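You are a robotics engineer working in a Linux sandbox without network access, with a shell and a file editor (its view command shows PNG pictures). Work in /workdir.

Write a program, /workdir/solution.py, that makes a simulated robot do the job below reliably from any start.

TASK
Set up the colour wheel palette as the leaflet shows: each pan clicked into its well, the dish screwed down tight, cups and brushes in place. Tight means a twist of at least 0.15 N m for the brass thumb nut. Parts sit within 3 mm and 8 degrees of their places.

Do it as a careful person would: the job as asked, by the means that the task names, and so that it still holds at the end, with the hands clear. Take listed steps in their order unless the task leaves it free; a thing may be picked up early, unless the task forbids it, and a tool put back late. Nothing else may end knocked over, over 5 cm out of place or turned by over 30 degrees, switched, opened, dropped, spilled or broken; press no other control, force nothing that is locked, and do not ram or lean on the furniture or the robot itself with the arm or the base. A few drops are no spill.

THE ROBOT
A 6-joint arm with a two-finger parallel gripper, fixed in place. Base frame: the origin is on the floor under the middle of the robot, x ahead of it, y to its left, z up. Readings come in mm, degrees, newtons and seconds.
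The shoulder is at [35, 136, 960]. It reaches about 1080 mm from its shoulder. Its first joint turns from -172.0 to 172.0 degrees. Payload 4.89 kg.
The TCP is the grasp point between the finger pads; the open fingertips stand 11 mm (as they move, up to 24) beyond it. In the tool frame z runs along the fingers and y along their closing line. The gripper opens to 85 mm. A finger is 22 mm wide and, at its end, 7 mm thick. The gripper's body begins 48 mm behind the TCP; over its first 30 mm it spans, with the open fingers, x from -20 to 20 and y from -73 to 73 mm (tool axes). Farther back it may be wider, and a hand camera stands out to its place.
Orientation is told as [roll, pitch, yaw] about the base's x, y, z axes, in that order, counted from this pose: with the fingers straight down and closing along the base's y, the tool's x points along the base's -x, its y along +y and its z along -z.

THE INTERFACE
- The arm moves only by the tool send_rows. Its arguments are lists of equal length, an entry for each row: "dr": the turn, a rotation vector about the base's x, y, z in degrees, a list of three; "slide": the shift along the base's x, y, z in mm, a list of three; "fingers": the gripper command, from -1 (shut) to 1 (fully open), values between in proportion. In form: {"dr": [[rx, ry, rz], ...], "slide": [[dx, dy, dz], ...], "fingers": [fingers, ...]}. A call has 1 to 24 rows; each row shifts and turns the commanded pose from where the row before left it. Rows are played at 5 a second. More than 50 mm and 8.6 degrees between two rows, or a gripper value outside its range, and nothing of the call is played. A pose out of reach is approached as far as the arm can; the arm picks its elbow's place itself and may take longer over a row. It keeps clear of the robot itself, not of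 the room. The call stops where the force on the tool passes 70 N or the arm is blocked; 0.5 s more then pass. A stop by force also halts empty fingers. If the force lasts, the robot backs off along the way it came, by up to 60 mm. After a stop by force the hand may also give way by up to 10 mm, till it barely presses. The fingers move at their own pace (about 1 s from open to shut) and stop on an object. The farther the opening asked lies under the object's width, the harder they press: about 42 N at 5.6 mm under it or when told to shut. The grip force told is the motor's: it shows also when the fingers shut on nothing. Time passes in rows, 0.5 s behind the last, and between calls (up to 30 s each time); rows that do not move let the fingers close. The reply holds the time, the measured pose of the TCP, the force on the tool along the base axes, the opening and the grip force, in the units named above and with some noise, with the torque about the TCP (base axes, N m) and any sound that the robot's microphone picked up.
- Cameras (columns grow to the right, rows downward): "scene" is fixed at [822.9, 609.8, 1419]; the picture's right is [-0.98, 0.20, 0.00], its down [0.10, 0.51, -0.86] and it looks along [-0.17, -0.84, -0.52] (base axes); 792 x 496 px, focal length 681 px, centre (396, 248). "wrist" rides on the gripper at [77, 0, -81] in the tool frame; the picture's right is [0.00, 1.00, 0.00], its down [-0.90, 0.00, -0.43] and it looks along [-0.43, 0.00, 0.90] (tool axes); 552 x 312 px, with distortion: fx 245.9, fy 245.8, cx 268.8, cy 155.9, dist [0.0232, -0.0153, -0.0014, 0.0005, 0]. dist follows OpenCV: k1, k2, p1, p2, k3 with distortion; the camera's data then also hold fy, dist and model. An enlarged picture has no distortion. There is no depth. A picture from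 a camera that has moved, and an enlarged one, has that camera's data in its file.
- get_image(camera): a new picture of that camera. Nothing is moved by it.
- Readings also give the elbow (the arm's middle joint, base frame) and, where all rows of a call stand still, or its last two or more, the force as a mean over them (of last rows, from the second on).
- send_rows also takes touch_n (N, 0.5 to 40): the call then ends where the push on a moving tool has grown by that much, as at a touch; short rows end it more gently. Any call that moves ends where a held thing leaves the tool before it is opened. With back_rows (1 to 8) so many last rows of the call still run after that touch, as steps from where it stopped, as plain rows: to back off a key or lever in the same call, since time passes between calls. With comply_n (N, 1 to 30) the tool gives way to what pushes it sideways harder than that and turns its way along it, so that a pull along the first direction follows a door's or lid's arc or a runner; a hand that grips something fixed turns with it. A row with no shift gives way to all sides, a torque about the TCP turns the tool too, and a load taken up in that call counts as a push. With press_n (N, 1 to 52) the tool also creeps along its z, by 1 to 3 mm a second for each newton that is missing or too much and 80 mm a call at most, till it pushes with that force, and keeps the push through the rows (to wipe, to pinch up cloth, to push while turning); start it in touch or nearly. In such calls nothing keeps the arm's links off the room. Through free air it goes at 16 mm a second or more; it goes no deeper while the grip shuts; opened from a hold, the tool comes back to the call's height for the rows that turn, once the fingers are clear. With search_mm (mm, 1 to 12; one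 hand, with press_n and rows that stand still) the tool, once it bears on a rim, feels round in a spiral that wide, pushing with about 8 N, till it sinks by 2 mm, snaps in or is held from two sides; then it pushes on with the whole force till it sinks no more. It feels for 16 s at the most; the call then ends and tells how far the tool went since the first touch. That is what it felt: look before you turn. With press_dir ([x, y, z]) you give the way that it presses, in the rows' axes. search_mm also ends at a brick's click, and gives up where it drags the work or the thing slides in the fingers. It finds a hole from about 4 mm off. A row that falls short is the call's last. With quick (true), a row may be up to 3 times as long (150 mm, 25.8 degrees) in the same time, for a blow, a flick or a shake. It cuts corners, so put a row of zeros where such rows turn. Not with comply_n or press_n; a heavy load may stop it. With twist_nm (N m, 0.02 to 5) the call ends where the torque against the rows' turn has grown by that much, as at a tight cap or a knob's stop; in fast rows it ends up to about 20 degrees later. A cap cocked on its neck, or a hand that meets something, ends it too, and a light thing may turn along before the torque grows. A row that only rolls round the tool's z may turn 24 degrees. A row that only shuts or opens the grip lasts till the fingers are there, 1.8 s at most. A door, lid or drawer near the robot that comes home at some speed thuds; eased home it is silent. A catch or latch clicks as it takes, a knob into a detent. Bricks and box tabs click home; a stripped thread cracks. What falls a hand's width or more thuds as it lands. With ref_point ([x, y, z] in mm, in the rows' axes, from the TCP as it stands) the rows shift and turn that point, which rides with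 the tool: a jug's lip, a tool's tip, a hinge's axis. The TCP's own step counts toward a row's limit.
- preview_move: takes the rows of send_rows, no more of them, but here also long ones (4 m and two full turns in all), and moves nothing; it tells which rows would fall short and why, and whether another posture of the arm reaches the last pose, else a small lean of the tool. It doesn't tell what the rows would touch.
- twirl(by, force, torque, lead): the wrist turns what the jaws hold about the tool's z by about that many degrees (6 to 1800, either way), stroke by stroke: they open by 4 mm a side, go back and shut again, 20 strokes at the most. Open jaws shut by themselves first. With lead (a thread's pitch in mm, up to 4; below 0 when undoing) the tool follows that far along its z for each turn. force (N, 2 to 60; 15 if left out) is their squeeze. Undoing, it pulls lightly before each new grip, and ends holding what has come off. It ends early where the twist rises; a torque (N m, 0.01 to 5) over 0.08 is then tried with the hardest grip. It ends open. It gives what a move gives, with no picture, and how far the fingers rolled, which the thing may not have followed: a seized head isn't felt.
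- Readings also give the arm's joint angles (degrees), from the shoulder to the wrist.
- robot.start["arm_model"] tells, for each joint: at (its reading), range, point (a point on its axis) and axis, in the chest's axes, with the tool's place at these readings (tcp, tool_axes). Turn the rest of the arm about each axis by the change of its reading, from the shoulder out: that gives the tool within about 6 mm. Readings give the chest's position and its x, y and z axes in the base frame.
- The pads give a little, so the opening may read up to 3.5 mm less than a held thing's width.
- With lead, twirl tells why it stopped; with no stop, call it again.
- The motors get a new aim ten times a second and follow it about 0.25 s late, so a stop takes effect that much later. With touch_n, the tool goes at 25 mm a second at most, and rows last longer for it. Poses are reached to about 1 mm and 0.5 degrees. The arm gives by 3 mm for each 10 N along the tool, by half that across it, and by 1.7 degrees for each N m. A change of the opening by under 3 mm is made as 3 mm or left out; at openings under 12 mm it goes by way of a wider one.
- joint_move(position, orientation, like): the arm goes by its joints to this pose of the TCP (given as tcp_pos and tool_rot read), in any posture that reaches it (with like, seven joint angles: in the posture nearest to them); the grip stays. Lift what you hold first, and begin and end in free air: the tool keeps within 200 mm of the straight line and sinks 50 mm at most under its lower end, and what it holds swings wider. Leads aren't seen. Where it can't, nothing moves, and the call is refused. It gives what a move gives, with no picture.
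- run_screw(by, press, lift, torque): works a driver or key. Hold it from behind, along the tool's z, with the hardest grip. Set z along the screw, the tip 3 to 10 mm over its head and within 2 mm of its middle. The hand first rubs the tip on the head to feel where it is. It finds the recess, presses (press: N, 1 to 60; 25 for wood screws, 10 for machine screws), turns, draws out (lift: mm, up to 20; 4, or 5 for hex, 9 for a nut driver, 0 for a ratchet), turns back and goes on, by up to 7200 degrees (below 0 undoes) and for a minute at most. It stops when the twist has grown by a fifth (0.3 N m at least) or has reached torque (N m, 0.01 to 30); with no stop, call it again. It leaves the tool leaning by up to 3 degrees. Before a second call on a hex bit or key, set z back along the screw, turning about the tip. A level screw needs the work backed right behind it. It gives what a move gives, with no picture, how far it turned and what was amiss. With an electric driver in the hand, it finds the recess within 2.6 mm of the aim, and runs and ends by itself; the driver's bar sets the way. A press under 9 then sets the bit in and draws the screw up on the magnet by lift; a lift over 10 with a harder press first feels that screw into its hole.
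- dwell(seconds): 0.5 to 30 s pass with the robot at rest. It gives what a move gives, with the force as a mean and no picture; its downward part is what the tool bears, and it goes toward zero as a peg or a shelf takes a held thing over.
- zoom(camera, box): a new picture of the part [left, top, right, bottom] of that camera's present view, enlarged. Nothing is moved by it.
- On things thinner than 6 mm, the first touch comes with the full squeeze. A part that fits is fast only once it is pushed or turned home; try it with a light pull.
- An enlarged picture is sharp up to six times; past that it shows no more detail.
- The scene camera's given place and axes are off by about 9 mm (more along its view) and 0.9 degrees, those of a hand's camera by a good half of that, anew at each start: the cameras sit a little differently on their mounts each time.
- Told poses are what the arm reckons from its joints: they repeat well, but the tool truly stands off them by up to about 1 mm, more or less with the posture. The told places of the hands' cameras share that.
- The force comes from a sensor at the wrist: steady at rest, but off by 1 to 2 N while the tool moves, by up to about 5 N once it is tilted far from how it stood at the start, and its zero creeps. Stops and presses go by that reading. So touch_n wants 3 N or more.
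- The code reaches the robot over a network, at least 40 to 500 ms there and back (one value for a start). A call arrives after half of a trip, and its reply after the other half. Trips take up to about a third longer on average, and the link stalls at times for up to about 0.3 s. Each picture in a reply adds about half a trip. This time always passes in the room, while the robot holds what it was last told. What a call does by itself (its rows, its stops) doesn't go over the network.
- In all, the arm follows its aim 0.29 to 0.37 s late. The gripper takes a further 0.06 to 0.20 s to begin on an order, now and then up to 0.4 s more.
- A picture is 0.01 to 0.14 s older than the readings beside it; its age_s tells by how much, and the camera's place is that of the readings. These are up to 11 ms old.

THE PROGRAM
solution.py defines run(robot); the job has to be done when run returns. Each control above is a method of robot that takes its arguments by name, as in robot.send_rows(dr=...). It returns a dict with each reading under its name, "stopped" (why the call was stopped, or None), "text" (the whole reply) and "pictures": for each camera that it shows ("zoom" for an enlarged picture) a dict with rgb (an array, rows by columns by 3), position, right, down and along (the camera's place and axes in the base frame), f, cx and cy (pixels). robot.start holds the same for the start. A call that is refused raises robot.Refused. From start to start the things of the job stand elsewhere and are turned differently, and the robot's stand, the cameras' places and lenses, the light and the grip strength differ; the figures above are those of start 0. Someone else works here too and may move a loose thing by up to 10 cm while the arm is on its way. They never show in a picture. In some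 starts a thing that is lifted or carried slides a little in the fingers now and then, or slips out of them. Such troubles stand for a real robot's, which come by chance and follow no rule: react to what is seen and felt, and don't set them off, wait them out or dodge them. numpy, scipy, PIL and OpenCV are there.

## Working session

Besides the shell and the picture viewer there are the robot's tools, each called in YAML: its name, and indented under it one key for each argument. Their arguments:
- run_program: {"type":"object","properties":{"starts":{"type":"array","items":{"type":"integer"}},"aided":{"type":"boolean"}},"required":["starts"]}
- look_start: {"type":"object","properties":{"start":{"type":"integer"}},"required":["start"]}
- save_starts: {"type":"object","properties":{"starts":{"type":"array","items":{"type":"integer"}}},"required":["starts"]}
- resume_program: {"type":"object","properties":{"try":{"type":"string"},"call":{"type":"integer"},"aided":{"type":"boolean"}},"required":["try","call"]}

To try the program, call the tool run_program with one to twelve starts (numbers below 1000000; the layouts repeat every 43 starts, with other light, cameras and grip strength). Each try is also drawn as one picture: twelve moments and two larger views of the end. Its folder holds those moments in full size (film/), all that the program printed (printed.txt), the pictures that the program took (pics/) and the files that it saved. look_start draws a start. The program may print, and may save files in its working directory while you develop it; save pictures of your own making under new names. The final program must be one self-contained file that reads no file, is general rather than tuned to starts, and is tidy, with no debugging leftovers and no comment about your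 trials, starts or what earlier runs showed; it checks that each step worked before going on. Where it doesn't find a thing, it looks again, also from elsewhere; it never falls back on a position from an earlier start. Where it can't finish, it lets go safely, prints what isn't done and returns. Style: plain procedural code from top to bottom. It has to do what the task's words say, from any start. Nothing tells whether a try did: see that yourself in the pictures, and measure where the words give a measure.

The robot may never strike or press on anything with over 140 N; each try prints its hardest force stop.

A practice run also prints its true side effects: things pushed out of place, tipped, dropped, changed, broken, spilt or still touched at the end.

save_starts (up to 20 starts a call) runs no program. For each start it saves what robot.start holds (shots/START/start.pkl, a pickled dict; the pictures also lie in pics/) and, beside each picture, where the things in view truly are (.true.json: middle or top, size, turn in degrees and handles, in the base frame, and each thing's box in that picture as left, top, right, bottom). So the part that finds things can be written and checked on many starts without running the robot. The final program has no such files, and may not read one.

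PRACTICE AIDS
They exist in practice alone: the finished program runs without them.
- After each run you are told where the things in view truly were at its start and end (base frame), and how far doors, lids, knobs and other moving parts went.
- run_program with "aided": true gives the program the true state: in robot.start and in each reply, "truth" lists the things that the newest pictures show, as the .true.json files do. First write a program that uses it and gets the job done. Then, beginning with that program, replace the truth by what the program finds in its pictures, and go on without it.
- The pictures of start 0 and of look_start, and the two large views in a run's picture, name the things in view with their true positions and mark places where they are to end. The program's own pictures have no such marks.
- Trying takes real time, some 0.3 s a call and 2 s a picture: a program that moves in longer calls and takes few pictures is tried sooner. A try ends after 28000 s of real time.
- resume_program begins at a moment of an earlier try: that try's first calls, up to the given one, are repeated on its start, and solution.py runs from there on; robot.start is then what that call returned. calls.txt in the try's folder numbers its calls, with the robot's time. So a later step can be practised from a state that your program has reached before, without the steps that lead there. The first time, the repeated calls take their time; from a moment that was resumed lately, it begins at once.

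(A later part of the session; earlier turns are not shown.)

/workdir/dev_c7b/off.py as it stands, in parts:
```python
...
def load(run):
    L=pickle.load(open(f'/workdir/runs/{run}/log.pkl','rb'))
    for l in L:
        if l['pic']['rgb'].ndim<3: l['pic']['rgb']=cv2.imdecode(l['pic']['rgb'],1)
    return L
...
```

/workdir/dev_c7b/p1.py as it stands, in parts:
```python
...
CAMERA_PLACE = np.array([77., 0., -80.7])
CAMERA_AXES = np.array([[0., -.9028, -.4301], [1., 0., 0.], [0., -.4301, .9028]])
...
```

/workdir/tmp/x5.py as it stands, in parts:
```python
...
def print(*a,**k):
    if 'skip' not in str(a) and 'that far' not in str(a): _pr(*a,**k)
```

run_program:
  starts: [70211,318540,555123,904477]
  aided: false

```text
start 70211: the program ran to its end; ended at 977 s after 580 calls; force stops 0; side effects: none; picture: runs/037_start70211/film.png
truly, at the start (base frame, mm): palette block middle [661.0, -392.0, 774.0], turned -135.0 degrees; mixing dish middle [565.0, -698.0, 759.0], turned 134.0 degrees; water cup middle [470.0, -477.0, 771.0], turned -135.0 degrees; water cup middle [527.0, -534.0, 771.0], turned -135.0 degrees; short red brush middle [400.0, -604.0, 767.0], turned -135.0 degrees; short blue brush middle [451.0, -548.0, 766.0], turned -135.0 degrees; short green brush middle [422.0, -572.0, 764.0], turned -135.0 degrees; round yellow pan middle [705.0, -97.0, 748.0], turned 4.0 degrees; round orange pan middle [836.0, -82.0, 757.0], turned 94.0 degrees; round red pan middle [1009.0, -227.0, 757.0], turned 74.0 degrees; round pink pan middle [952.0, -315.0, 757.0], turned 113.0 degrees; round purple pan middle [871.0, -332.0, 757.0], turned -135.0 degrees; round blue pan middle [571.0, -234.0, 748.0], turned 19.0 degrees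; round teal pan middle [837.0, -428.0, 757.0], turned 2.0 degrees; round green pan middle [915.0, -201.0, 757.0], turned -135.0 degrees; round beige pan middle [852.0, -180.0, 757.0], turned -65.0 degrees
truly, at the end (base frame, mm): palette block middle [660.0, -394.0, 774.0], turned -135.0 degrees; mixing dish middle [688.0, -367.0, 787.0], turned 144.0 degrees; water cup middle [543.0, -418.0, 793.0], turned -135.0 degrees; water cup middle [586.0, -463.0, 793.0], turned -135.0 degrees; short red brush middle [661.0, -492.0, 854.0], turned -155.0 degrees; short blue brush middle [643.0, -511.0, 851.0], turned -46.0 degrees; short green brush middle [624.0, -528.0, 848.0], turned -46.0 degrees; round yellow pan middle [742.0, -420.0, 780.0], turned 4.0 degrees; round orange pan middle [708.0, -439.0, 780.0], turned 144.0 degrees; round red pan middle [668.0, -439.0, 780.0], turned 85.0 degrees; round pink pan middle [634.0, -420.0, 780.0], turned 112.0 degrees; round purple pan middle [615.0, -386.0, 780.0], turned -135.0 degrees; round blue pan middle [615.0, -346.0, 780.0], turned -1.0 degrees; round teal pan middle [634.0, -312.0, 780.0], turned 2.0 degrees; round green pan middle [668.0, -293.0, 780.0], turned -135.0 degrees; round beige pan middle [708.0, -293.0, 780.0], turned -94.0 degrees

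start 318540: the program ran to its end; ended at 945 s after 639 calls; force stops 0; side effects: none; picture: runs/037_start318540/film.png
truly, at the start (base frame, mm): palette block middle [645.0, 190.0, 774.0], turned -90.0 degrees; mixing dish middle [771.0, -102.0, 759.0], turned -97.0 degrees; water cup middle [570.0, -5.0, 771.0], turned -90.0 degrees; water cup middle [650.0, -5.0, 771.0], turned -90.0 degrees; short red brush middle [610.0, -144.0, 767.0], turned -90.0 degrees; short blue brush middle [607.0, -68.0, 766.0], turned -90.0 degrees; short green brush middle [604.0, -106.0, 764.0], turned -90.0 degrees; round yellow pan middle [505.0, 324.0, 754.0], turned -59.0 degrees; round orange pan middle [614.0, 491.0, 757.0], turned -22.0 degrees; round red pan middle [784.0, 536.0, 757.0], turned -86.0 degrees; round pink pan middle [802.0, 459.0, 757.0], turned 161.0 degrees; round purple pan middle [789.0, 305.0, 757.0], turned 130.0 degrees; round blue pan middle [431.0, 244.0, 748.0], turned 47.0 degrees; round teal pan middle [789.0, 244.0, 757.0], turned -80.0 degrees; round green pan middle [694.0, 481.0, 757.0], turned -61.0 degrees; round beige pan middle [366.0, 295.0, 748.0], turned -23.0 degrees
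truly, at the end (base frame, mm): palette block middle [646.0, 187.0, 774.0], turned -90.0 degrees; mixing dish middle [647.0, 227.0, 787.0], turned -97.0 degrees; water cup middle [580.0, 88.0, 793.0], turned -90.0 degrees; water cup middle [641.0, 86.0, 793.0], turned -90.0 degrees; short red brush middle [716.0, 118.0, 854.0], turned -111.0 degrees; short blue brush middle [716.0, 92.0, 851.0], turned -7.0 degrees; short green brush middle [715.0, 67.0, 848.0], turned 0.0 degrees; round yellow pan middle [723.0, 226.0, 780.0], turned -57.0 degrees; round orange pan middle [712.0, 188.0, 780.0], turned 27.0 degrees; round red pan middle [684.0, 161.0, 780.0], turned -66.0 degrees; round pink pan middle [646.0, 151.0, 780.0], turned -130.0 degrees; round purple pan middle [608.0, 161.0, 780.0], turned 71.0 degrees; round blue pan middle [581.0, 189.0, 780.0], turned 36.0 degrees; round teal pan middle [571.0, 227.0, 780.0], turned -80.0 degrees; round green pan middle [581.0, 265.0, 780.0], turned -101.0 degrees; round beige pan middle [609.0, 293.0, 780.0], turned -44.0 degrees

start 555123: the program ran to its end; ended at 1193 s after 698 calls; force stops 0; side effects: none; picture: runs/037_start555123/film.png
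truly, at the start (base frame, mm): palette block middle [732.0, -322.0, 774.0], turned -135.0 degrees; mixing dish middle [572.0, -650.0, 759.0], turned 87.0 degrees; water cup middle [536.0, -397.0, 771.0], turned -53.0 degrees; water cup middle [569.0, -462.0, 771.0], turned -32.0 degrees; short red brush middle [471.0, -533.0, 767.0], turned -135.0 degrees; short blue brush middle [522.0, -477.0, 766.0], turned -135.0 degrees; short green brush middle [493.0, -502.0, 764.0], turned -135.0 degrees; round yellow pan middle [960.0, -40.0, 757.0], turned -59.0 degrees; round orange pan middle [697.0, 44.0, 748.0], turned 79.0 degrees; round red pan middle [1026.0, -267.0, 754.0], turned 88.0 degrees; round pink pan middle [1088.0, -170.0, 757.0], turned -166.0 degrees; round purple pan middle [942.0, -262.0, 757.0], turned -135.0 degrees; round blue pan middle [738.0, -123.0, 755.0], turned 147.0 degrees; round teal pan middle [923.0, -346.0, 757.0], turned -9.0 degrees; round green pan middle [955.0, -131.0, 757.0], turned 38.0 degrees; round beige pan middle [848.0, 34.0, 748.0], turned -137.0 degrees
truly, at the end (base frame, mm): palette block middle [732.0, -321.0, 774.0], turned -134.0 degrees; mixing dish middle [760.0, -293.0, 787.0], turned 78.0 degrees; water cup middle [615.0, -347.0, 793.0], turned -53.0 degrees; water cup middle [659.0, -389.0, 793.0], turned -32.0 degrees; short red brush middle [735.0, -419.0, 854.0], turned -95.0 degrees; short blue brush middle [717.0, -437.0, 851.0], turned -35.0 degrees; short green brush middle [698.0, -456.0, 848.0], turned -36.0 degrees; round yellow pan middle [814.0, -346.0, 780.0], turned -58.0 degrees; round orange pan middle [780.0, -366.0, 780.0], turned 60.0 degrees; round red pan middle [741.0, -366.0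, 780.0], turned 153.0 degrees; round pink pan middle [707.0, -347.0, 780.0], turned 164.0 degrees; round purple pan middle [687.0, -313.0, 780.0], turned -119.0 degrees; round blue pan middle [686.0, -274.0, 780.0], turned 125.0 degrees; round teal pan middle [706.0, -239.0, 780.0], turned 6.0 degrees; round green pan middle [739.0, -219.0, 780.0], turned 44.0 degrees; round beige pan middle [779.0, -219.0, 780.0], turned -157.0 degrees

start 904477: the program ran to its end; ended at 1069 s after 614 calls; force stops 0; side effects: none; picture: runs/037_start904477/film.png
truly, at the start (base frame, mm): palette block middle [645.0, 190.0, 774.0], turned -90.0 degrees; mixing dish middle [779.0, -128.0, 759.0], turned -31.0 degrees; water cup middle [570.0, -5.0, 771.0], turned -90.0 degrees; water cup middle [636.0, -27.0, 771.0], turned -179.0 degrees; short red brush middle [609.0, -144.0, 767.0], turned -90.0 degrees; short blue brush middle [606.0, -68.0, 766.0], turned -90.0 degrees; short green brush middle [603.0, -106.0, 764.0], turned -90.0 degrees; round yellow pan middle [391.0, 238.0, 748.0], turned 119.0 degrees; round orange pan middle [522.0, 514.0, 757.0], turned -1.0 degrees; round red pan middle [750.0, 567.0, 755.0], turned 102.0 degrees; round pink pan middle [638.0, 566.0, 755.0], turned 79.0 degrees; round purple pan middle [781.0, 310.0, 757.0], turned -72.0 degrees; round blue pan middle [657.0, 420.0, 757.0], turned 95.0 degrees; round teal pan middle [706.0, 379.0, 757.0], turned 100.0 degrees; round green pan middle [504.0, 388.0, 753.0], turned 7.0 degrees; round beige pan middle [413.0, 394.0, 748.0], turned -168.0 degrees
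truly, at the end (base frame, mm): palette block middle [645.0, 190.0, 774.0], turned -90.0 degrees; mixing dish middle [645.0, 229.0, 787.0], turned -30.0 degrees; water cup middle [579.0, 90.0, 793.0], turned -60.0 degrees; water cup middle [641.0, 90.0, 793.0], turned -179.0 degrees; short red brush middle [715.0, 122.0, 854.0], turned -112.0 degrees; short blue brush middle [715.0, 96.0, 851.0], turned 0.0 degrees; short green brush middle [715.0, 70.0, 848.0], turned 0.0 degrees; round yellow pan middle [721.0, 230.0, 780.0], turned 119.0 degrees; round orange pan middle [711.0, 192.0, 780.0], turned 49.0 degrees; round red pan middle [683.0, 164.0, 780.0], turned 80.0 degrees; round pink pan middle [645.0, 154.0, 780.0], turned 32.0 degrees; round purple pan middle [607.0, 164.0, 780.0], turned -82.0 degrees; round blue pan middle [579.0, 192.0, 780.0], turned 85.0 degrees; round teal pan middle [569.0, 230.0, 780.0], turned 22.0 degrees; round green pan middle [579.0, 268.0, 780.0], turned 47.0 degrees; round beige pan middle [606.0, 296.0, 780.0], turned -168.0 degrees
```

```bash
cd /workdir && md5sum solution.py && wc -l solution.py && cat tmp/fin.py && ls runs | tail -12 && ls runs/037_start70211 runs/037_start70211/film && for d in runs/036_* runs/037_*; do echo $d calls=$(wc -l < $d/calls.txt) printed=$(wc -c < $d/printed.txt); done
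```

```text
e2ba0263ffa4edf08ea43fc3e3f5857e  solution.py
1763 solution.py
import numpy as np,sys
H=[(-40,0,787),None,None,(68,70,854),(94,70,851),(120,70,848)]+[(-40+76*np.sin(i*np.pi/6),76*np.cos(i*np.pi/6),780) for i in range(9)]
for line in open(sys.argv[1]):
    v=list(map(float,line.split())); s,b,yaw=int(v[0]),np.array(v[1:3]),np.radians(v[3]); P=np.array(v[4:]).reshape(-1,3)
    c,sn=np.cos(yaw),np.sin(yaw); K=np.c_[(P[:,:2]-b)@np.array([[c,-sn],[sn,c]]),P[:,2]]
    h=list(H); h[1],h[2]=((100,-4,793),(100,-66,793))[::1 if K[1,1]>K[2,1] else -1]
    d=np.linalg.norm(K-np.array(h),axis=1); print(s,'dish %.1f cups %.1f brushes %.1f pans %.1f'%(d[0],d[1:3].max(),d[3:6].max(),d[6:].max()))
035_start4329
035_start4334
036_start37
036_start38
036_start39
036_start40
036_start41
036_start42
037_start318540
037_start555123
037_start70211
037_start904477
runs/037_start70211:
calls.txt
film
film.png
pics
printed.txt
solution.py

runs/037_start70211/film:
00_0s.png
01_44s.png
02_79s.png
03_105s.png
04_151s.png
05_223s.png
06_308s.png
07_424s.png
08_589s.png
09_745s.png
10_876s.png
11_977s.png
runs/036_start37 calls=618 printed=0
runs/036_start38 calls=620 printed=0
runs/036_start39 calls=676 printed=0
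runs/036_start40 calls=643 printed=0
runs/036_start41 calls=649 printed=0
runs/036_start42 calls=663 printed=0
runs/037_start318540 calls=639 printed=0
runs/037_start555123 calls=698 printed=0
runs/037_start70211 calls=580 printed=0
runs/037_start904477 calls=614 printed=0
```

```bash
cd /workdir && head -40 runs/036_start39/calls.txt && tail -5 runs/036_start39/calls.txt && cat runs/036_start39/printed.txt; cat tmp/vp.py
```

```text
1 4.9 s send_rows
2 8.3 s send_rows
3 8.4 s zoom
4 8.9 s zoom
5 9.1 s zoom
6 9.3 s zoom
7 9.5 s zoom
8 9.7 s zoom
9 11.6 s send_rows
10 11.7 s zoom
11 11.9 s zoom
12 12.1 s zoom
13 12.4 s zoom
14 12.5 s zoom
15 15.8 s send_rows
16 16.0 s zoom
17 16.2 s zoom
18 16.4 s zoom
19 16.6 s zoom
20 16.8 s zoom
21 19.6 s send_rows
22 19.8 s zoom
23 20.0 s zoom
24 20.2 s zoom
25 20.4 s zoom
26 20.6 s zoom
27 26.3 s send_rows
28 29.9 s send_rows
29 30.0 s zoom
30 30.2 s zoom
31 30.4 s zoom
32 30.6 s zoom
33 30.8 s zoom
34 34.1 s send_rows
35 34.2 s zoom
36 34.4 s zoom
37 34.6 s zoom
38 34.8 s zoom
39 35.0 s zoom
40 43.3 s send_rows
672 1106.0 s zoom
673 1106.5 s zoom
674 1109.6 s send_rows
675 1109.8 s zoom
676 1113.4 s send_rows
import sys,glob,cv2,numpy as np,os
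# vp.py run cols scale from to
run,cols,sc,a,b=sys.argv[1],int(sys.argv[2]),float(sys.argv[3]),int(sys.argv[4]),int(sys.argv[5])
fs=[f for f in glob.glob(f'/workdir/runs/{run}/pics/*.png') if a<=int(os.path.basename(f).split('_')[0])<=b]
fs.sort(key=lambda f:int(os.path.basename(f).split('_')[0]))
ims=[]
for f in fs:
    i=cv2.imread(f); i=cv2.resize(i,None,fx=sc,fy=sc,interpolation=cv2.INTER_AREA); cv2.putText(i,os.path.basename(f).split('_')[0],(3,14),0,.5,(0,255,255),1); ims.append(i)
h=max(i.shape[0] for i in ims);w=max(i.shape[1] for i in ims)
M=np.zeros(((len(ims)+cols-1)//cols*h,cols*w,3),np.uint8)
for k,i in enumerate(ims): M[k//cols*h:k//cols*h+i.shape[0],k%cols*w:k%cols*w+i.shape[1]]=i
cv2.imwrite('/workdir/tmp/a.png',M); print(M.shape,len(ims))
```

```bash
cd /workdir && for d in runs/036_* runs/037_*; do md5sum $d/solution.py; done; python3 - <<'E'
import cv2,glob,numpy as np,os
ims=[]
for d in sorted(glob.glob('runs/036_*'))+sorted(glob.glob('runs/037_*')):
    i=cv2.imread(d+'/film.png'); print(d,i.shape, sorted(os.listdir(d+'/pics'),key=lambda f:int(f.split('_')[0]))[-8:])
E
sed -n '/^def run/,$p' solution.py
```

```text
e2ba0263ffa4edf08ea43fc3e3f5857e  runs/036_start37/solution.py
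e2ba0263ffa4edf08ea43fc3e3f5857e  runs/036_start38/solution.py
e2ba0263ffa4edf08ea43fc3e3f5857e  runs/036_start39/solution.py
e2ba0263ffa4edf08ea43fc3e3f5857e  runs/036_start40/solution.py
e2ba0263ffa4edf08ea43fc3e3f5857e  runs/036_start41/solution.py
e2ba0263ffa4edf08ea43fc3e3f5857e  runs/036_start42/solution.py
e2ba0263ffa4edf08ea43fc3e3f5857e  runs/037_start318540/solution.py
e2ba0263ffa4edf08ea43fc3e3f5857e  runs/037_start555123/solution.py
e2ba0263ffa4edf08ea43fc3e3f5857e  runs/037_start70211/solution.py
e2ba0263ffa4edf08ea43fc3e3f5857e  runs/037_start904477/solution.py
runs/036_start37 (1000, 1280, 3) ['668_zoom.json', '668_zoom.png', '670_zoom.png', '670_zoom.json', '671_zoom.json', '671_zoom.png', '673_zoom.json', '673_zoom.png']
runs/036_start38 (1000, 1280, 3) ['666_zoom.png', '666_zoom.json', '668_zoom.json', '668_zoom.png', '669_zoom.json', '669_zoom.png', '671_zoom.json', '671_zoom.png']
runs/036_start39 (1000, 1280, 3) ['725_zoom.png', '725_zoom.json', '727_zoom.json', '727_zoom.png', '728_zoom.png', '728_zoom.json', '731_zoom.json', '731_zoom.png']
runs/036_start40 (1000, 1280, 3) ['693_zoom.png', '693_zoom.json', '695_zoom.json', '695_zoom.png', '696_zoom.json', '696_zoom.png', '698_zoom.json', '698_zoom.png']
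runs/036_start41 (1000, 1280, 3) ['701_zoom.png', '701_zoom.json', '703_zoom.png', '703_zoom.json', '704_zoom.png', '704_zoom.json', '706_zoom.json', '706_zoom.png']
runs/036_start42 (1000, 1280, 3) ['716_zoom.png', '716_zoom.json', '718_zoom.png', '718_zoom.json', '719_zoom.json', '719_zoom.png', '721_zoom.json', '721_zoom.png']
runs/037_start318540 (1000, 1280, 3) ['684_zoom.png', '684_zoom.json', '686_zoom.png', '686_zoom.json', '687_zoom.png', '687_zoom.json', '689_zoom.png', '689_zoom.json']
runs/037_start555123 (1000, 1280, 3) ['751_zoom.json', '751_zoom.png', '753_zoom.json', '753_zoom.png', '754_zoom.json', '754_zoom.png', '756_zoom.json', '756_zoom.png']
runs/037_start70211 (1000, 1280, 3) ['627_zoom.png', '627_zoom.json', '629_zoom.png', '629_zoom.json', '630_zoom.json', '630_zoom.png', '633_zoom.json', '633_zoom.png']
runs/037_start904477 (1000, 1280, 3) ['665_zoom.png', '665_zoom.json', '667_zoom.json', '667_zoom.png', '668_zoom.json', '668_zoom.png', '670_zoom.png', '670_zoom.json']
def run(robot):
    """Find everything, then set in the pans, the dish with its nut, the cups and the brushes, in that order."""
    arm.robot, arm.reading = robot, robot.start
    arm.shoulder = np.array(robot.start['chest position']) + robot.start['arm_model']['point'][0]
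    arm.offset, arm.correction, arm.gains = np.zeros(3), np.zeros(6), np.ones(3)
    arm.opening, arm.load, arm.load_name, arm.clicked = 85., None, None, False
    kit.touched = False
    things.clear()
    unsure.clear()
    done.clear()

    reasons = dict.fromkeys(HOMES, 'the work did not get that far')
    try:
        survey()
        for stage in (PAINTS, ('dish', 'nut'), CUPS, BRUSHES):
            for name in 2 * list(stage):
                if name not in done and (name != 'nut' or 'dish' in done):
                    reasons[name] = put_in_place(name)
            find_block()
        for name in (*CUPS, *BRUSHES):
            if name in done:
                reasons[name] = put_in_place(name)
        look_from(0., -200., 1040.)
    except (*SETBACKS, robot.Refused) as trouble:
        print(f'The work was broken off: {trouble}.')
        let_go()
    for name in HOMES:
        if name not in done:
            print(f'The {name} is not in place: {reasons[name]}.')
```

View /workdir/runs/037_start555123/film.png

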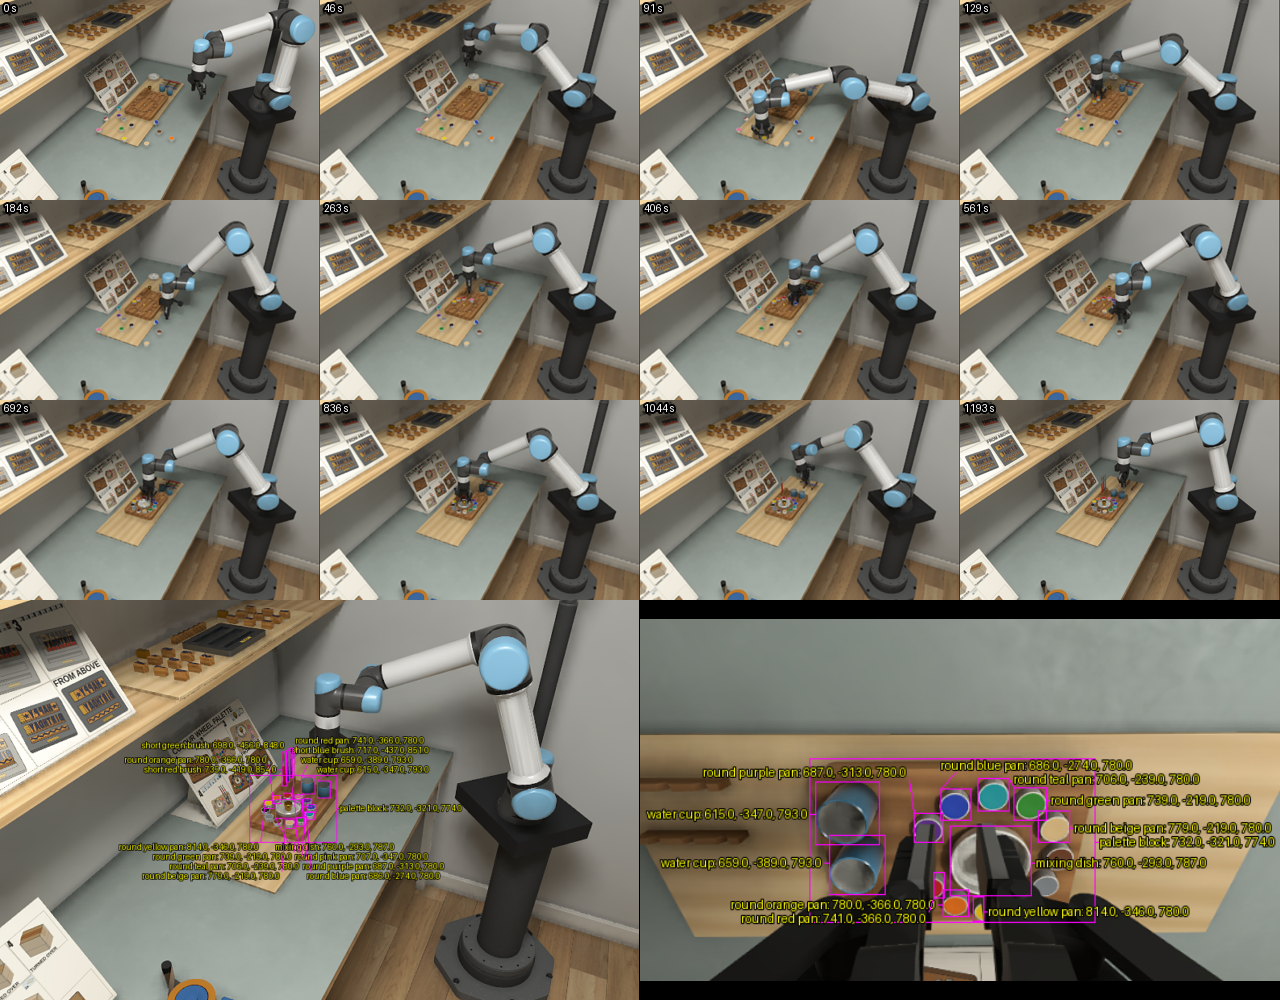

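```bash
cd /workdir && python3 - <<'E'
import cv2,glob,numpy as np,os
ims=[]
for d in ['037_start70211','037_start318540','037_start904477']:
    i=cv2.imread(f'runs/{d}/film.png')[600:]; cv2.putText(i,d,(650,15),0,.5,(255,255,255),1); ims.append(i)
cv2.imwrite('tmp/ends.png',np.vstack(ims))
E
grep -n "def set_pan\|def click\|clicked\|def tighten\|twirl\|def put_in_place\|def verify\|def is_home" solution.py | head -40
```

```text
260:            arm.clicked = True
1545:    arm.clicked = False
1558:def click_in(top, axes, sink):
1560:    if lower(top, axes, sink, 5.) < sink / 2 and not arm.clicked:
1562:    if not arm.clicked:
1564:    if not arm.clicked:
1566:    if not arm.clicked and not shift(12. * UP, 1.5, touch_n=4.):
1599:def tighten(back_first=False):
1602:        arm.reading = arm.robot.twirl(by=-720., force=30., lead=-PITCH)
1606:        arm.reading = arm.robot.twirl(by=720., force=20., torque=TIGHT, lead=PITCH)
1679:def put_in_place(name):
1740:    arm.opening, arm.load, arm.load_name, arm.clicked = 85., None, None, False
```

View /workdir/tmp/ends.png

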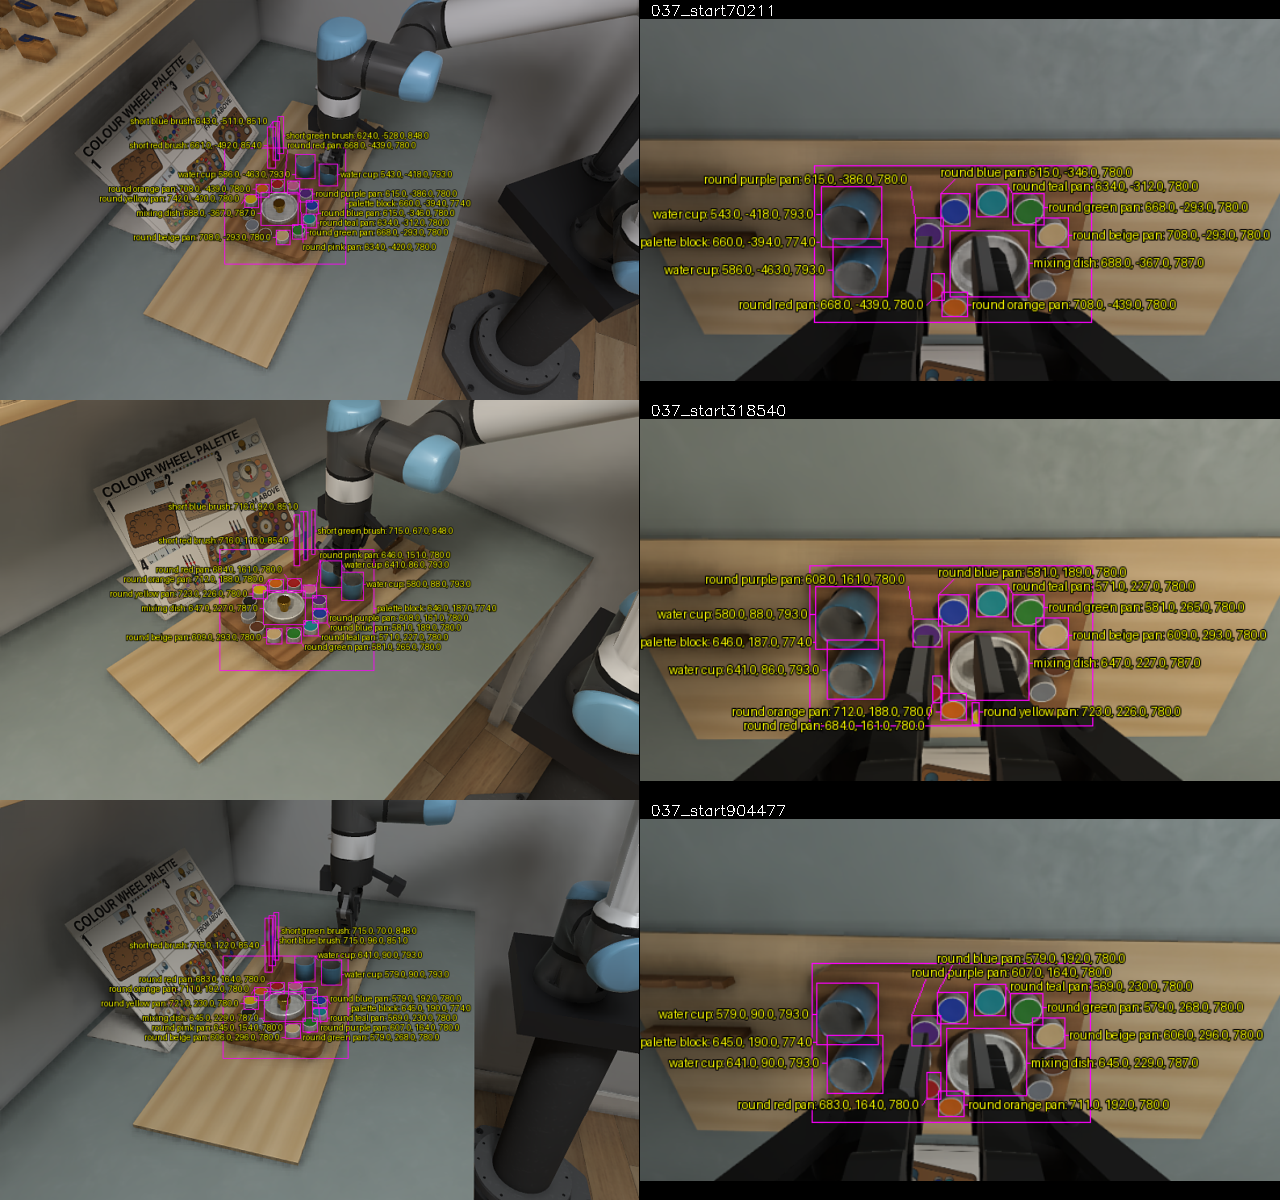

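```bash
cd /workdir && python3 - <<'E'
import numpy as np
H=np.array([(-40,0,787),(100,-4,793),(100,-66,793),(68,70,854),(94,70,851),(120,70,848)]+[(-40+76*np.sin(i*np.pi/6),76*np.cos(i*np.pi/6),780) for i in range(9)])
D={555123:((732,-321),[(760,-293,787),(659,-389,793),(615,-347,793),(735,-419,854),(717,-437,851),(698,-456,848),(814,-346,780),(780,-366,780),(741,-366,780),(707,-347,780),(687,-313,780),(686,-274,780),(706,-239,780),(739,-219,780),(779,-219,780)]),
70211:((660,-394),[(688,-367,787),(586,-463,793),(543,-418,793),(661,-492,854),(643,-511,851),(624,-528,848),(742,-420,780),(708,-439,780),(668,-439,780),(634,-420,780),(615,-386,780),(615,-346,780),(634,-312,780),(668,-293,780),(708,-293,780)]),
318540:((646,187),[(647,227,787),(641,86,793),(580,88,793),(716,118,854),(716,92,851),(715,67,848),(723,226,780),(712,188,780),(684,161,780),(646,151,780),(608,161,780),(581,189,780),(571,227,780),(581,265,780),(609,293,780)]),
904477:((645,190),[(645,229,787),(641,90,793),(579,90,793),(715,122,854),(715,96,851),(715,70,848),(721,230,780),(711,192,780),(683,164,780),(645,154,780),(607,164,780),(579,192,780),(569,230,780),(579,268,780),(606,296,780)])}
for s,(b,P) in D.items():
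    P=np.array(P,float); q=(P[:,0]-b[0])+1j*(P[:,1]-b[1]); h=H[:,0]+1j*H[:,1]
    y=np.angle((q[6:]*h[6:].conj()).sum()); d=np.hypot(abs(q*np.exp(-1j*y)-h),P[:,2]-H[:,2])
    print(s,'yaw %.1f dish %.1f cups %.1f brushes %.1f pans %.1f'%(np.degrees(y),d[0],d[1:3].max(),d[3:6].max(),d[6:].max()))
E
sed -n 1535,1735p solution.py
```

```text
555123 yaw -134.4 dish 0.6 cups 0.8 brushes 0.8 pans 0.6
70211 yaw -135.0 dish 1.3 cups 1.2 brushes 1.0 pans 0.9
318540 yaw -90.4 dish 0.7 cups 1.1 brushes 0.9 pans 0.9
904477 yaw -89.9 dish 1.0 cups 0.3 brushes 0.3 pans 0.8
    check_hold()
    release()


def lower(top, axes, sink, force):
    """Lower the load from just over its place till it bears; tell how far above its seat that is."""
    measure_load()
    start = pose_for(top + (sink + 2.5) * UP, axes)
    move(*start, 10.)
    settle(*start)
    arm.clicked = False
    shift(-(sink + 14.) * UP, 2., touch_n=force)
    check_hold()
    return load_pose().top[2] - top[2]


def press(**options):
    """Push the load down where it is, and ease off."""
    send(np.zeros((3, 3)), np.zeros((3, 3)), press_dir=[0., 0., -1.], **options)
    shift(np.clip(.3 * arm.reading['ft_force'][2] - .5, 0., 14.) * UP, 4., rest=1)
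    check_hold()


def click_in(top, axes, sink):
    """Press the held pan into its well till it clicks, feeling for the well if the pan stays on its edge."""
    if lower(top, axes, sink, 5.) < sink / 2 and not arm.clicked:
        press(press_n=24.)
    if not arm.clicked:
        press(press_n=24., search_mm=3.)
    if not arm.clicked:
        press(press_n=40.)
    if not arm.clicked and not shift(12. * UP, 1.5, touch_n=4.):
        raise Trouble('it doesn\'t click in')


def feel_in(top, axes, sink):
    """Set the load into its place. Where it lands on the edge, feel for the hole or try a little aside."""
    kind = arm.load.kind
    ahead = unit(np.cross(axes[:, 1], UP))
    for a, b in ((0, 0), (1, 0), (-1, 0), (0, 1), (0, -1), (2, 0), (-2, 0)):
        nudge = (a * ahead + b * np.cross(UP, ahead)) * (2.5 if kind in BRUSHES else 1.5)
        left = lower(top + nudge, axes, sink, 7. if kind in BRUSHES else 4.)
        if kind == 'nut' and left > sink / 2:
            press(press_n=8., search_mm=3.)
            left = load_pose().top[2] - top[2]
        if -10. < left < sink / 2:
            return
        shift((sink + 9. - left) * UP, 8., rest=1)
        if left < 0.:
            break
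    raise Trouble('it doesn\'t go in')


def bring_home(name):
    """Carry the load to its place and set it in."""
    kind, top = arm.load.kind, from_kit(HOMES[name])
    sink = {'pan': 6., 'cup': 6., 'dish': STUD_Z - BLOCK_Z, 'nut': 4.3}.get(kind, HOLDER_Z - BLOCK_Z)
    if kind == 'nut':
        top[2] = STUD_Z + SHAPES['nut'].height - sink
    axes = plan_release(poses_at(top))[1]
    travel(*pose_for(top + (sink + 14.) * UP, axes), rest=1)
    (click_in if kind == 'pan' else feel_in)(top, axes, sink)


def tighten(back_first=False):
    """Run the held nut down the stud till the twist rises, and tell whether it did."""
    if back_first:
        arm.reading = arm.robot.twirl(by=-720., force=30., lead=-PITCH)
    place, axes = hand_pose()
    thread = max(load_pose().top[2] - HOMES['nut'][2] - .5, 0.)
    for turns in range(2, 14, 2):
        arm.reading = arm.robot.twirl(by=720., force=20., torque=TIGHT, lead=PITCH)
        arm.opening = arm.reading['width']
        if 'torque asked for' in (arm.reading['stopped'] or ''):
            return True
        now = hand_pose()[1]
        move(place - min(turns * PITCH, thread) * UP, swing(now[:, 2], axes[:, 2]) @ now, 3., rest=1)
    return False


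def fallen(name):
    """A thing as it is first looked for when it has left the fingers: right under where it was."""
    top, shape = things[name].top, SHAPES[kind_of(name)]
    if name in HOMES and gap(top, from_kit(HOMES[name])) < 6.:
        return at_home(name)
    axis, height = (level(station.yaw + 90.), shape.radius) if name in BRUSHES else (UP, shape.height)
    return thing_at(kind_of(name), [*top[:2], floor_under(top) + height], axis)


def let_go():
    """After trouble: put down what is still held, or open the empty fingers, and back away."""
    name = arm.load_name
    if name is None:
        if hand_pose()[0][2] < CLEAR_Z + 30.:
            shift(-30. * hand_pose()[1][:, 2], 12.)
        return
    try:
        check_hold()
        set_aside()
    except SETBACKS:
        if set_opening(0.) > GRASPS[arm.load.kind].width / 2:
            shift(-150. * UP, 5., touch_n=4.)
        release()
        things[name] = fallen(name)


def misfit(name):
    """How far a thing's top is from its place; endless if the thing isn't seated upright."""
    thing, home = things[name], from_kit(HOMES[name])
    seated = abs(thing.top[2] - home[2]) < (6. if name in BRUSHES else 2.5) and angle_between(thing.axis, UP) < 7.5
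    return gap(thing.top, home) if seated else np.inf


def clear_the_way(name):
    """Move the nearest loose thing that the hand can take away from a thing that is hemmed in, if there is one."""
    here = things[name].top
    near = [n for n in things if n != name and n not in done and n not in BRUSHES and gap(things[n].top, here) < 110.]
    for other in sorted(near, key=lambda n: gap(things[n].top, here) - SHAPES[things[n].kind].radius):
        try:
            before, found = things[other], measure(other)
            if not found:
                del things[other]
                return True
            found.doubt, things[other] = 0., found
            if gap(found.top, before.top) < 15.:
                pick(other, [])
                set_aside(here)
            return True
        except SETBACKS:
            let_go()
    return False


def straighten(name):
    """Set a brush upright that leans in its hole."""
    brush, home = things[name], from_kit(HOMES[name])
    brush.axis = unit(np.r_[(brush.top - home)[:2], SHAPES[name].height])
    grip(name, [])
    upright = pose_for(np.r_[home[:2], brush.top[2]], hand_pose()[1])
    move(*upright, 1., rest=1)
    settle(*upright, .4)
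    release()


def put_in_place(name):
    """Bring a thing to its place and see that it is there. Tell why that failed, if it did."""
    tried, fastened, why = [], name not in PAINTS and name != 'nut', 'it did not stay in its place'
    done.discard(name)
    for attempt in range(9):
        try:
            thing = inspect(name)
            if kit.touched and misfit(name) > 2.:
                find_block()
            kit.touched = False
            if name in BRUSHES and (2. if attempt < 5 else 2.8) < misfit(name) < 11.:
                why = 'it leans in its hole'
                straighten(name)
            elif fastened and misfit(name) < 2.8:
                if name in PAINTS:
                    kit.origin = kit.origin + .5 * (thing.top - from_kit(HOMES[name])) * [1., 1., 0.]
                done.add(name)
                return None
            elif name == 'nut' and gap(thing.top, from_kit(HOMES[name])) < 4. and thing.axis[2] > .98:
                why = 'it does not run down tight'
                grip(name, [])
                kit.touched, fastened = True, tighten(back_first=fastened)
                release()
            elif pick(name, tried):
                kit.touched, fastened = True, False
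                bring_home(name)
                fastened = tighten() if name == 'nut' else True
                release()
            else:
                set_aside(thing.top if thing.axis[2] < .5 else None)
                tried.clear()
        except SETBACKS as trouble:
            why = str(trouble)
            let_go()
            if name not in things or isinstance(trouble, Hemmed) and not clear_the_way(name):
                break
    return why


def survey():
    """Find the station in the scene picture, and then the block and the loose things with the wrist camera."""
    scene = camera_of(arm.robot.start['pictures']['scene'])
    tint = np.clip(warmth(cv2.GaussianBlur(scene.image, (0, 0), 1.)), -.3, 1.3)
    _, kit.origin, kit.yaw = match_plan(scene, tint, 758., (0., 0.), 1500., 6., range(-180, 180, 3), station_plan)
    vars(station).update(vars(kit))
    place, axes = hand_pose()
    move(np.r_[place[:2], 920.], axes)
    views = find_block(calibrate=True)
    vars(station).update(vars(kit))
    for view in views:
        note(view)
    for _ in scan():
        if all([is_known(name) for name in HOMES]):
            break


def run(robot):
```

```bash
cd /workdir && grep -n "^def " solution.py | sed -n 1,200p | awk -F'def ' '{printf "%s%s; ", $1, $2}' | cut -c1-6000; echo; cat runs/037_start70211/pics/627_zoom.json; ls runs/037_start70211/pics | grep -v zoom | head
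```

```text
129:unit(v):; 133:turn(vector):; 138:turn_of(matrix):; 143:angle_between(a, b):; 147:swing(a, b):; 155:wrap(angle):; 160:level(angle):; 165:bearing(v):; 169:gap(a, b):; 174:from_kit(points, frame=kit):; 179:to_kit(points, frame=kit):; 184:corner_distance(a, b):; 189:box_distance(points, box):; 195:floor_under(point):; 202:leaflet_distance(points):; 209:wall_distance(points):; 218:hand_axes(heading, tilt=0.):; 223:hand_pose():; 230:posture(place, axes):; 246:reachable(place, axes):; 252:send(turns, slides, **options):; 266:path_between(start, end, step):; 279:follow(poses, rest=0, **options):; 286:move(place, axes, step=40., rest=0, **options):; 291:shift(vector, step=40., rest=0, **options):; 298:settle(place, axes, tolerance=.6):; 307:set_opening(width):; 314:fingertip(width):; 321:camera_of(picture):; 329:corrected(camera, correction):; 335:project(camera, points):; 341:rays(camera, pixels):; 347:on_plane(camera, pixels, point, normal=UP):; 353:off_sight(view, point, others):; 358:sample(image, pixels):; 365:wrist_camera(place, axes):; 373:snap(point=None, span=None, pixel=None, zoom=1.):; 392:warmth(image):; 397:redness(image):; 402:peaks(strength, positions):; 416:match_plan(camera, tint, z, middle, half, step, yaws, plan):; 438:station_plan(points):; 444:block_plan(points):; 449:outline_edges(camera, search):; 476:fit_block(views, calibrate=False, searches=(16., 8., 4., 2.)):; 506:match_block(view):; 516:balance_colours(view):; 527:thing_at(kind, top, axis):; 532:kind_of(name):; 536:middle_of(thing):; 540:turned_over(thing):; 545:shows_ring(thing):; 550:stands_tall(thing):; 555:spokes_of(axis, number):; 561:polar(view, thing, radii):; 568:top_edges(view, thing, search):; 581:top_misses(view, thing, pixels):; 587:brassiness(image):; 593:blobs(view, kind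):; 617:within(view, pixels, margin=1.5):; 622:patch_edges(view, thing, search):; 635:face_of(view, thing):; 641:outline_of(view, thing):; 663:silhouette_edges(view, thing, search):; 687:silhouette_misses(view, thing, pixels):; 706:free_moves(axis):; 711:fit_thing(views, thing, moves, searches=(3., 1.5, 1.), find=None):; 739:ellipses(view, kind):; 768:holes(view):; 781:paint_of(view, pan, tolerance):; 796:name_of(view, thing, tolerance):; 804:laid_out(view, pixels, height):; 813:nut_guess(view, blob):; 828:brush_guess(view, blob, kind):; 845:on_station(thing):; 852:whole_blobs(view, kind):; 857:spot(view, kind):; 878:hand_balls(opening):; 892:as_balls(points):; 896:skin(thing):; 905:cylinders_of(thing):; 915:obstacles(without=None):; 921:room(poses, balls, cylinders):; 938:crowding(apart):; 945:effort(axes):; 950:plan_route(*goal):; 980:cheapest(choices, extra_cost):; 992:travel(place, axes, rest=0):; 1010:note(view):; 1034:toppled(view, kind):; 1050:is_known(name):; 1058:tiles():; 1064:look_from(x, y, z, heading=0., tilt=0., frame=kit):; 1077:find_block(calibrate=False):; 1099:at_home(name):; 1106:scan(near=None):; 1124:view_of(thing, earlier=(), facing=None):; 1161:close_up(thing):; 1167:standing(view, thing):; 1181:fit_from_two(views, thing):; 1204:shifts_across(view):; 1209:tell_ends(thing):; 1220:measure(name, again=True):; 1256:leads(name):; 1273:twins_of(name, thing):; 1279:inspect(name):; 1299:plan_grasp(name, tried):; 1339:check_hold():; 1346:load_pose():; 1352:take_as_load(name):; 1360:check_still(thing, tolerance):; 1369:grip(name, tried):; 1387:pick(name, tried):; 1400:brush_slide(view, brush, closing):; 1423:measure_load():; 1446:pose_for(top, axes, axis=UP):; 1452:plan_release(choices):; 1470:poses_at(top, axis=UP):; 1477:release():; 1486:free_spots(away_from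):; 1502:resting_place(away_from):; 1526:set_aside(away_from=None):; 1539:lower(top, axes, sink, force):; 1551:press(**options):; 1558:click_in(top, axes, sink):; 1570:feel_in(top, axes, sink):; 1588:bring_home(name):; 1599:tighten(back_first=False):; 1615:fallen(name):; 1624:let_go():; 1641:misfit(name):; 1648:clear_the_way(name):; 1668:straighten(name):; 1679:put_in_place(name):; 1718:survey():; 1735:run(robot):; 

{"position": [498.8, -365.3, 914.8], "right": [0.7088, 0.7054, -0.0001], "down": [0.1743, -0.1751, 0.969], "along": [0.6835, -0.6868, -0.2471], "f": 381.0, "cx": 275.2, "cy": 211.2, "age_s": 0.036}000_scene.json
000_scene.png
000_wrist.json
000_wrist.png
```

```bash
cd /workdir && sed -n 252,265p solution.py; sed -n 373,391p solution.py; sed -n 1339,1445p solution.py
```

```text
def send(turns, slides, **options):
    """Play rows, and tell why they were stopped, if they were."""
    for i in range(0, len(turns), 24):
        part = slice(i, i + 24)
        arm.reading = arm.robot.send_rows(
            dr=np.array(turns[part], float).tolist(), slide=np.array(slides[part], float).tolist(),
            fingers=[arm.opening / 42.5 - 1.] * len(turns[part]), **options)
        if 'snap' in arm.reading['text'] or 'click' in arm.reading['text']:
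            arm.clicked = True
        if arm.reading['stopped']:
            break
    return arm.reading['stopped']


def snap(point=None, span=None, pixel=None, zoom=1.):
    """An enlarged wrist picture, round a pixel, or span high round a point."""
    view = wrist_camera(*hand_pose())
    if point is not None:
        pixel = project(view, point)
        depth = (point - view.place) @ view.axes[:, 2]
        zoom = np.clip(view.size[1] * depth / (view.f * span), 1., 6.)
    half = view.size / zoom / 2
    middle = np.clip(view.size / 2 if pixel is None else pixel, half, view.size - half)
    box = [int(round(v)) for v in (*(middle - half), *(middle + half))]
    picture = arm.robot.zoom(camera='wrist', box=box)['pictures']['zoom']
    told = camera_of(picture)
    offset = told.place - told.axes @ CAMERA_AXES.T @ CAMERA_PLACE - arm.reading['tcp_pos']
    if np.linalg.norm(offset) < 2.:
        arm.offset = offset
    told.image *= arm.gains
    return corrected(told, arm.correction)


def check_hold():
    """Make sure that the load is between the fingers; their pads give a little."""
    width = GRASPS[arm.load.kind].width
    if not max(width - 4.2, width / 2) < arm.reading['width'] < width + 3.5:
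        raise Trouble('it is not in the fingers')


def load_pose():
    """The load as it is in the room."""
    place, axes = hand_pose()
    return thing_at(arm.load.kind, place + axes @ arm.load.top, axes @ arm.load.axis)


def take_as_load(name):
    """Note how a thing sits between the shut fingers, which have centred it."""
    thing, (place, axes) = things.pop(name), hand_pose()
    top, axis = (thing.top - place) @ axes, thing.axis @ axes
    top[1] = np.sign(top[1]) * (SHAPES['dish'].radius - arm.reading['width'] / 2) if name == 'dish' else 0.
    arm.load, arm.load_name = thing_at(thing.kind, top, unit(axis * [1., 0., 1.])), name


def check_still(thing, tolerance):
    """Make sure that a thing still lies as it was measured."""
    view = close_up(thing)
    frontal = shows_ring(thing) and (thing.kind == 'dish' or unit(view.place - thing.top) @ thing.axis > .6)
    still = fit_thing([view], thing, shifts_across(view), (3., 1.5), top_edges if frontal else silhouette_edges)
    if still.support < .45 * thing.support or np.linalg.norm(still.top - thing.top) > tolerance:
        raise Trouble('it has moved')


def grip(name, tried):
    """Shut the fingers on a thing, and tell the hand's lean from its axis."""
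    thing = things[name]
    place, axes, lean, arm.opening = plan_grasp(name, tried)
    tried.append((place, axes))
    travel(place - 30. * axes[:, 2], axes, rest=2)
    arm.tare = arm.reading['ft_force'][2]
    if not stands_tall(thing) and sum(gap(place, before) < 14. for before, _ in tried) < 3:
        check_still(thing, 2. if lean == 0 else 3.5)
    if move(place, axes, 5., touch_n=6.) and np.linalg.norm(hand_pose()[0] - place) > 2.5:
        raise Trouble('the fingers met something')
    settle(place, axes, .9)
    set_opening(0.)
    take_as_load(name)
    check_hold()
    return lean


def pick(name, tried):
    """Lift a thing, and tell whether it is held so that it can go straight to its place."""
    lean = grip(name, tried)
    shift(6. * UP, 4., rest=3)
    if arm.tare - arm.reading['ft_force'][2] > HEAVY:
        shift(-6. * UP, 4., rest=1)
        release()
        raise Trouble('it is stuck to something')
    shift(20. * UP, 8.)
    check_hold()
    return lean in GRASPS[arm.load.kind].direct


def brush_slide(view, brush, closing):
    """How far a held brush has slid between the pads, by where its handle begins and ends in a picture."""
    shape, steps = SHAPES[brush.kind], np.arange(-14., 14.01, .125)
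    hue = view.image @ np.float32(HUES[brush.kind])
    facing = unit(np.cross(np.cross(brush.axis, view.place - brush.top), brush.axis))
    ways, offsets = [closing], [0.]
    for (depth, radius), outward in zip(shape.parts[0][::2], (brush.axis, -brush.axis)):
        end = brush.top - depth * brush.axis + radius * facing
        way = unit(np.cross(closing, end - view.place))
        way *= np.sign(way @ outward)
        points = end + steps[:, None] * way + np.linspace(-.3, .3, 5)[:, None, None] * shape.radius * closing
        profile = gaussian_filter1d(sample(hue, project(view, points)).mean(0), 4.)
        at, height = peaks(np.nan_to_num(-np.gradient(profile)[None, 12:]) * (profile[:-12] > 0.), steps[12:])
        if height[0] > .1:
            ways.append(way)
            offsets.append(at[0])
    if len(ways) == 3:
        return np.linalg.solve(ways, offsets)
    if len(ways) == 2 and abs(offsets[1]) < 2.5:
        return np.zeros(3)
    raise Trouble('it sits badly in the fingers')


def measure_load():
    """See whether the load has slid or tipped in the fingers, and note how it sits now."""
    check_hold()
    load, (place, axes) = load_pose(), hand_pose()
    view = close_up(load)
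    if load.kind in BRUSHES:
        found = thing_at(load.kind, load.top + brush_slide(view, load, axes[:, 1]), load.axis)
    else:
        lever = load.top - place - axes[:, 2] * (fingertip(arm.reading['width']) - 5.)
        hinges = {'dish': [np.cross(axes[:, 1], load.axis)], 'nut': axes.T[:2]}.get(load.kind, [])
        moves = np.array([np.eye(6)[2]] + [np.r_[np.radians(np.cross(hinge, lever)), hinge] for hinge in hinges])
        fits = [fit_thing([view], thing_at(load.kind, load.top - drop * UP, load.axis), moves, (2., 1.))
                for drop in (0., 3.5, 7., -3.5)]
        found = max(fits, key=lambda fit: fit.support)
    tipped = angle_between(found.axis, load.axis)
    if load.kind not in BRUSHES and found.support < .25:
        raise Trouble('it sits badly in the fingers')
    if np.linalg.norm(found.top - load.top) > (3. if load.kind == 'dish' else 1.5) or tipped > 4.:
        arm.load = thing_at(load.kind, (found.top - place) @ axes, found.axis @ axes)
    if load.kind == 'nut' and tipped > 4.:
        raise Trouble('it has tipped in the fingers')
```

```bash
cd /workdir && cat > tmp/picks.py <<'E'
import sys,glob,json,os,numpy as np,cv2
sys.path.insert(0,'/workdir'); import solution as S
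def seq(run):
    out=[]
    for f in sorted(glob.glob(f'runs/{run}/pics/*_zoom.json'),key=lambda f:int(os.path.basename(f).split('_')[0])):
        j=json.load(open(f)); n=int(os.path.basename(f).split('_')[0])
        A=np.array([j['right'],j['down'],j['along']]).T; R=A@S.CAMERA_AXES.T; c=np.array(j['position']); tcp=c-R@S.CAMERA_PLACE
        h,w=cv2.imread(f[:-4]+'png').shape[:2]
        r=A@np.array([(w/2-j['cx'])/j['f'],(h/2-j['cy'])/j['f'],1.]); rt=R.T@r
        t=-S.CAMERA_PLACE[0]/rt[0] if rt[0]<-.01 else 1e4
        p=S.CAMERA_PLACE+t*rt
        out.append((n,p[2],p[1],tcp,j['f'],f[:-4]+'png'))
    return out
if __name__=='__main__':
    run=sys.argv[1]; s=seq(run)
    sel=[x for x in s if x[1]<45 and x[4]>300]
    print(run,len(s),len(sel))
    ims=[]
    for x in sel:
        i=cv2.imread(x[5]); i=cv2.resize(i,(160,int(160*i.shape[0]/i.shape[1])),interpolation=cv2.INTER_AREA); i=cv2.resize(i,(160,90)); cv2.putText(i,'%d z%.0f'%(x[0],x[1]),(2,12),0,.42,(0,255,255),1); ims.append(i)
    while len(ims)%10: ims.append(np.zeros((90,160,3),np.uint8))
    M=np.vstack([np.hstack(ims[k:k+10]) for k in range(0,len(ims),10)])
    bar=np.zeros((16,1600,3),np.uint8); cv2.putText(bar,run,(2,12),0,.45,(255,255,255),1)
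    cv2.imwrite(f'tmp/pk_{run}.png',np.vstack([bar,M]))
E
for d in runs/036_* runs/037_*; do python3 tmp/picks.py $(basename $d); done; rm -rf __pycache__
python3 - <<'E'
import cv2,glob,numpy as np
fs=sorted(glob.glob('/workdir/tmp/pk_03[67]*.png'))
for k in range(0,10,2): cv2.imwrite(f'/workdir/tmp/pkk{k//2}.png',np.vstack([cv2.imread(f) for f in fs[k:k+2]]))
E
```

```text
036_start37 248 67
036_start38 253 52
036_start39 294 66
036_start40 277 59
036_start41 253 48
036_start42 285 67
037_start318540 288 64
037_start555123 282 56
037_start70211 239 50
037_start904477 253 52
```

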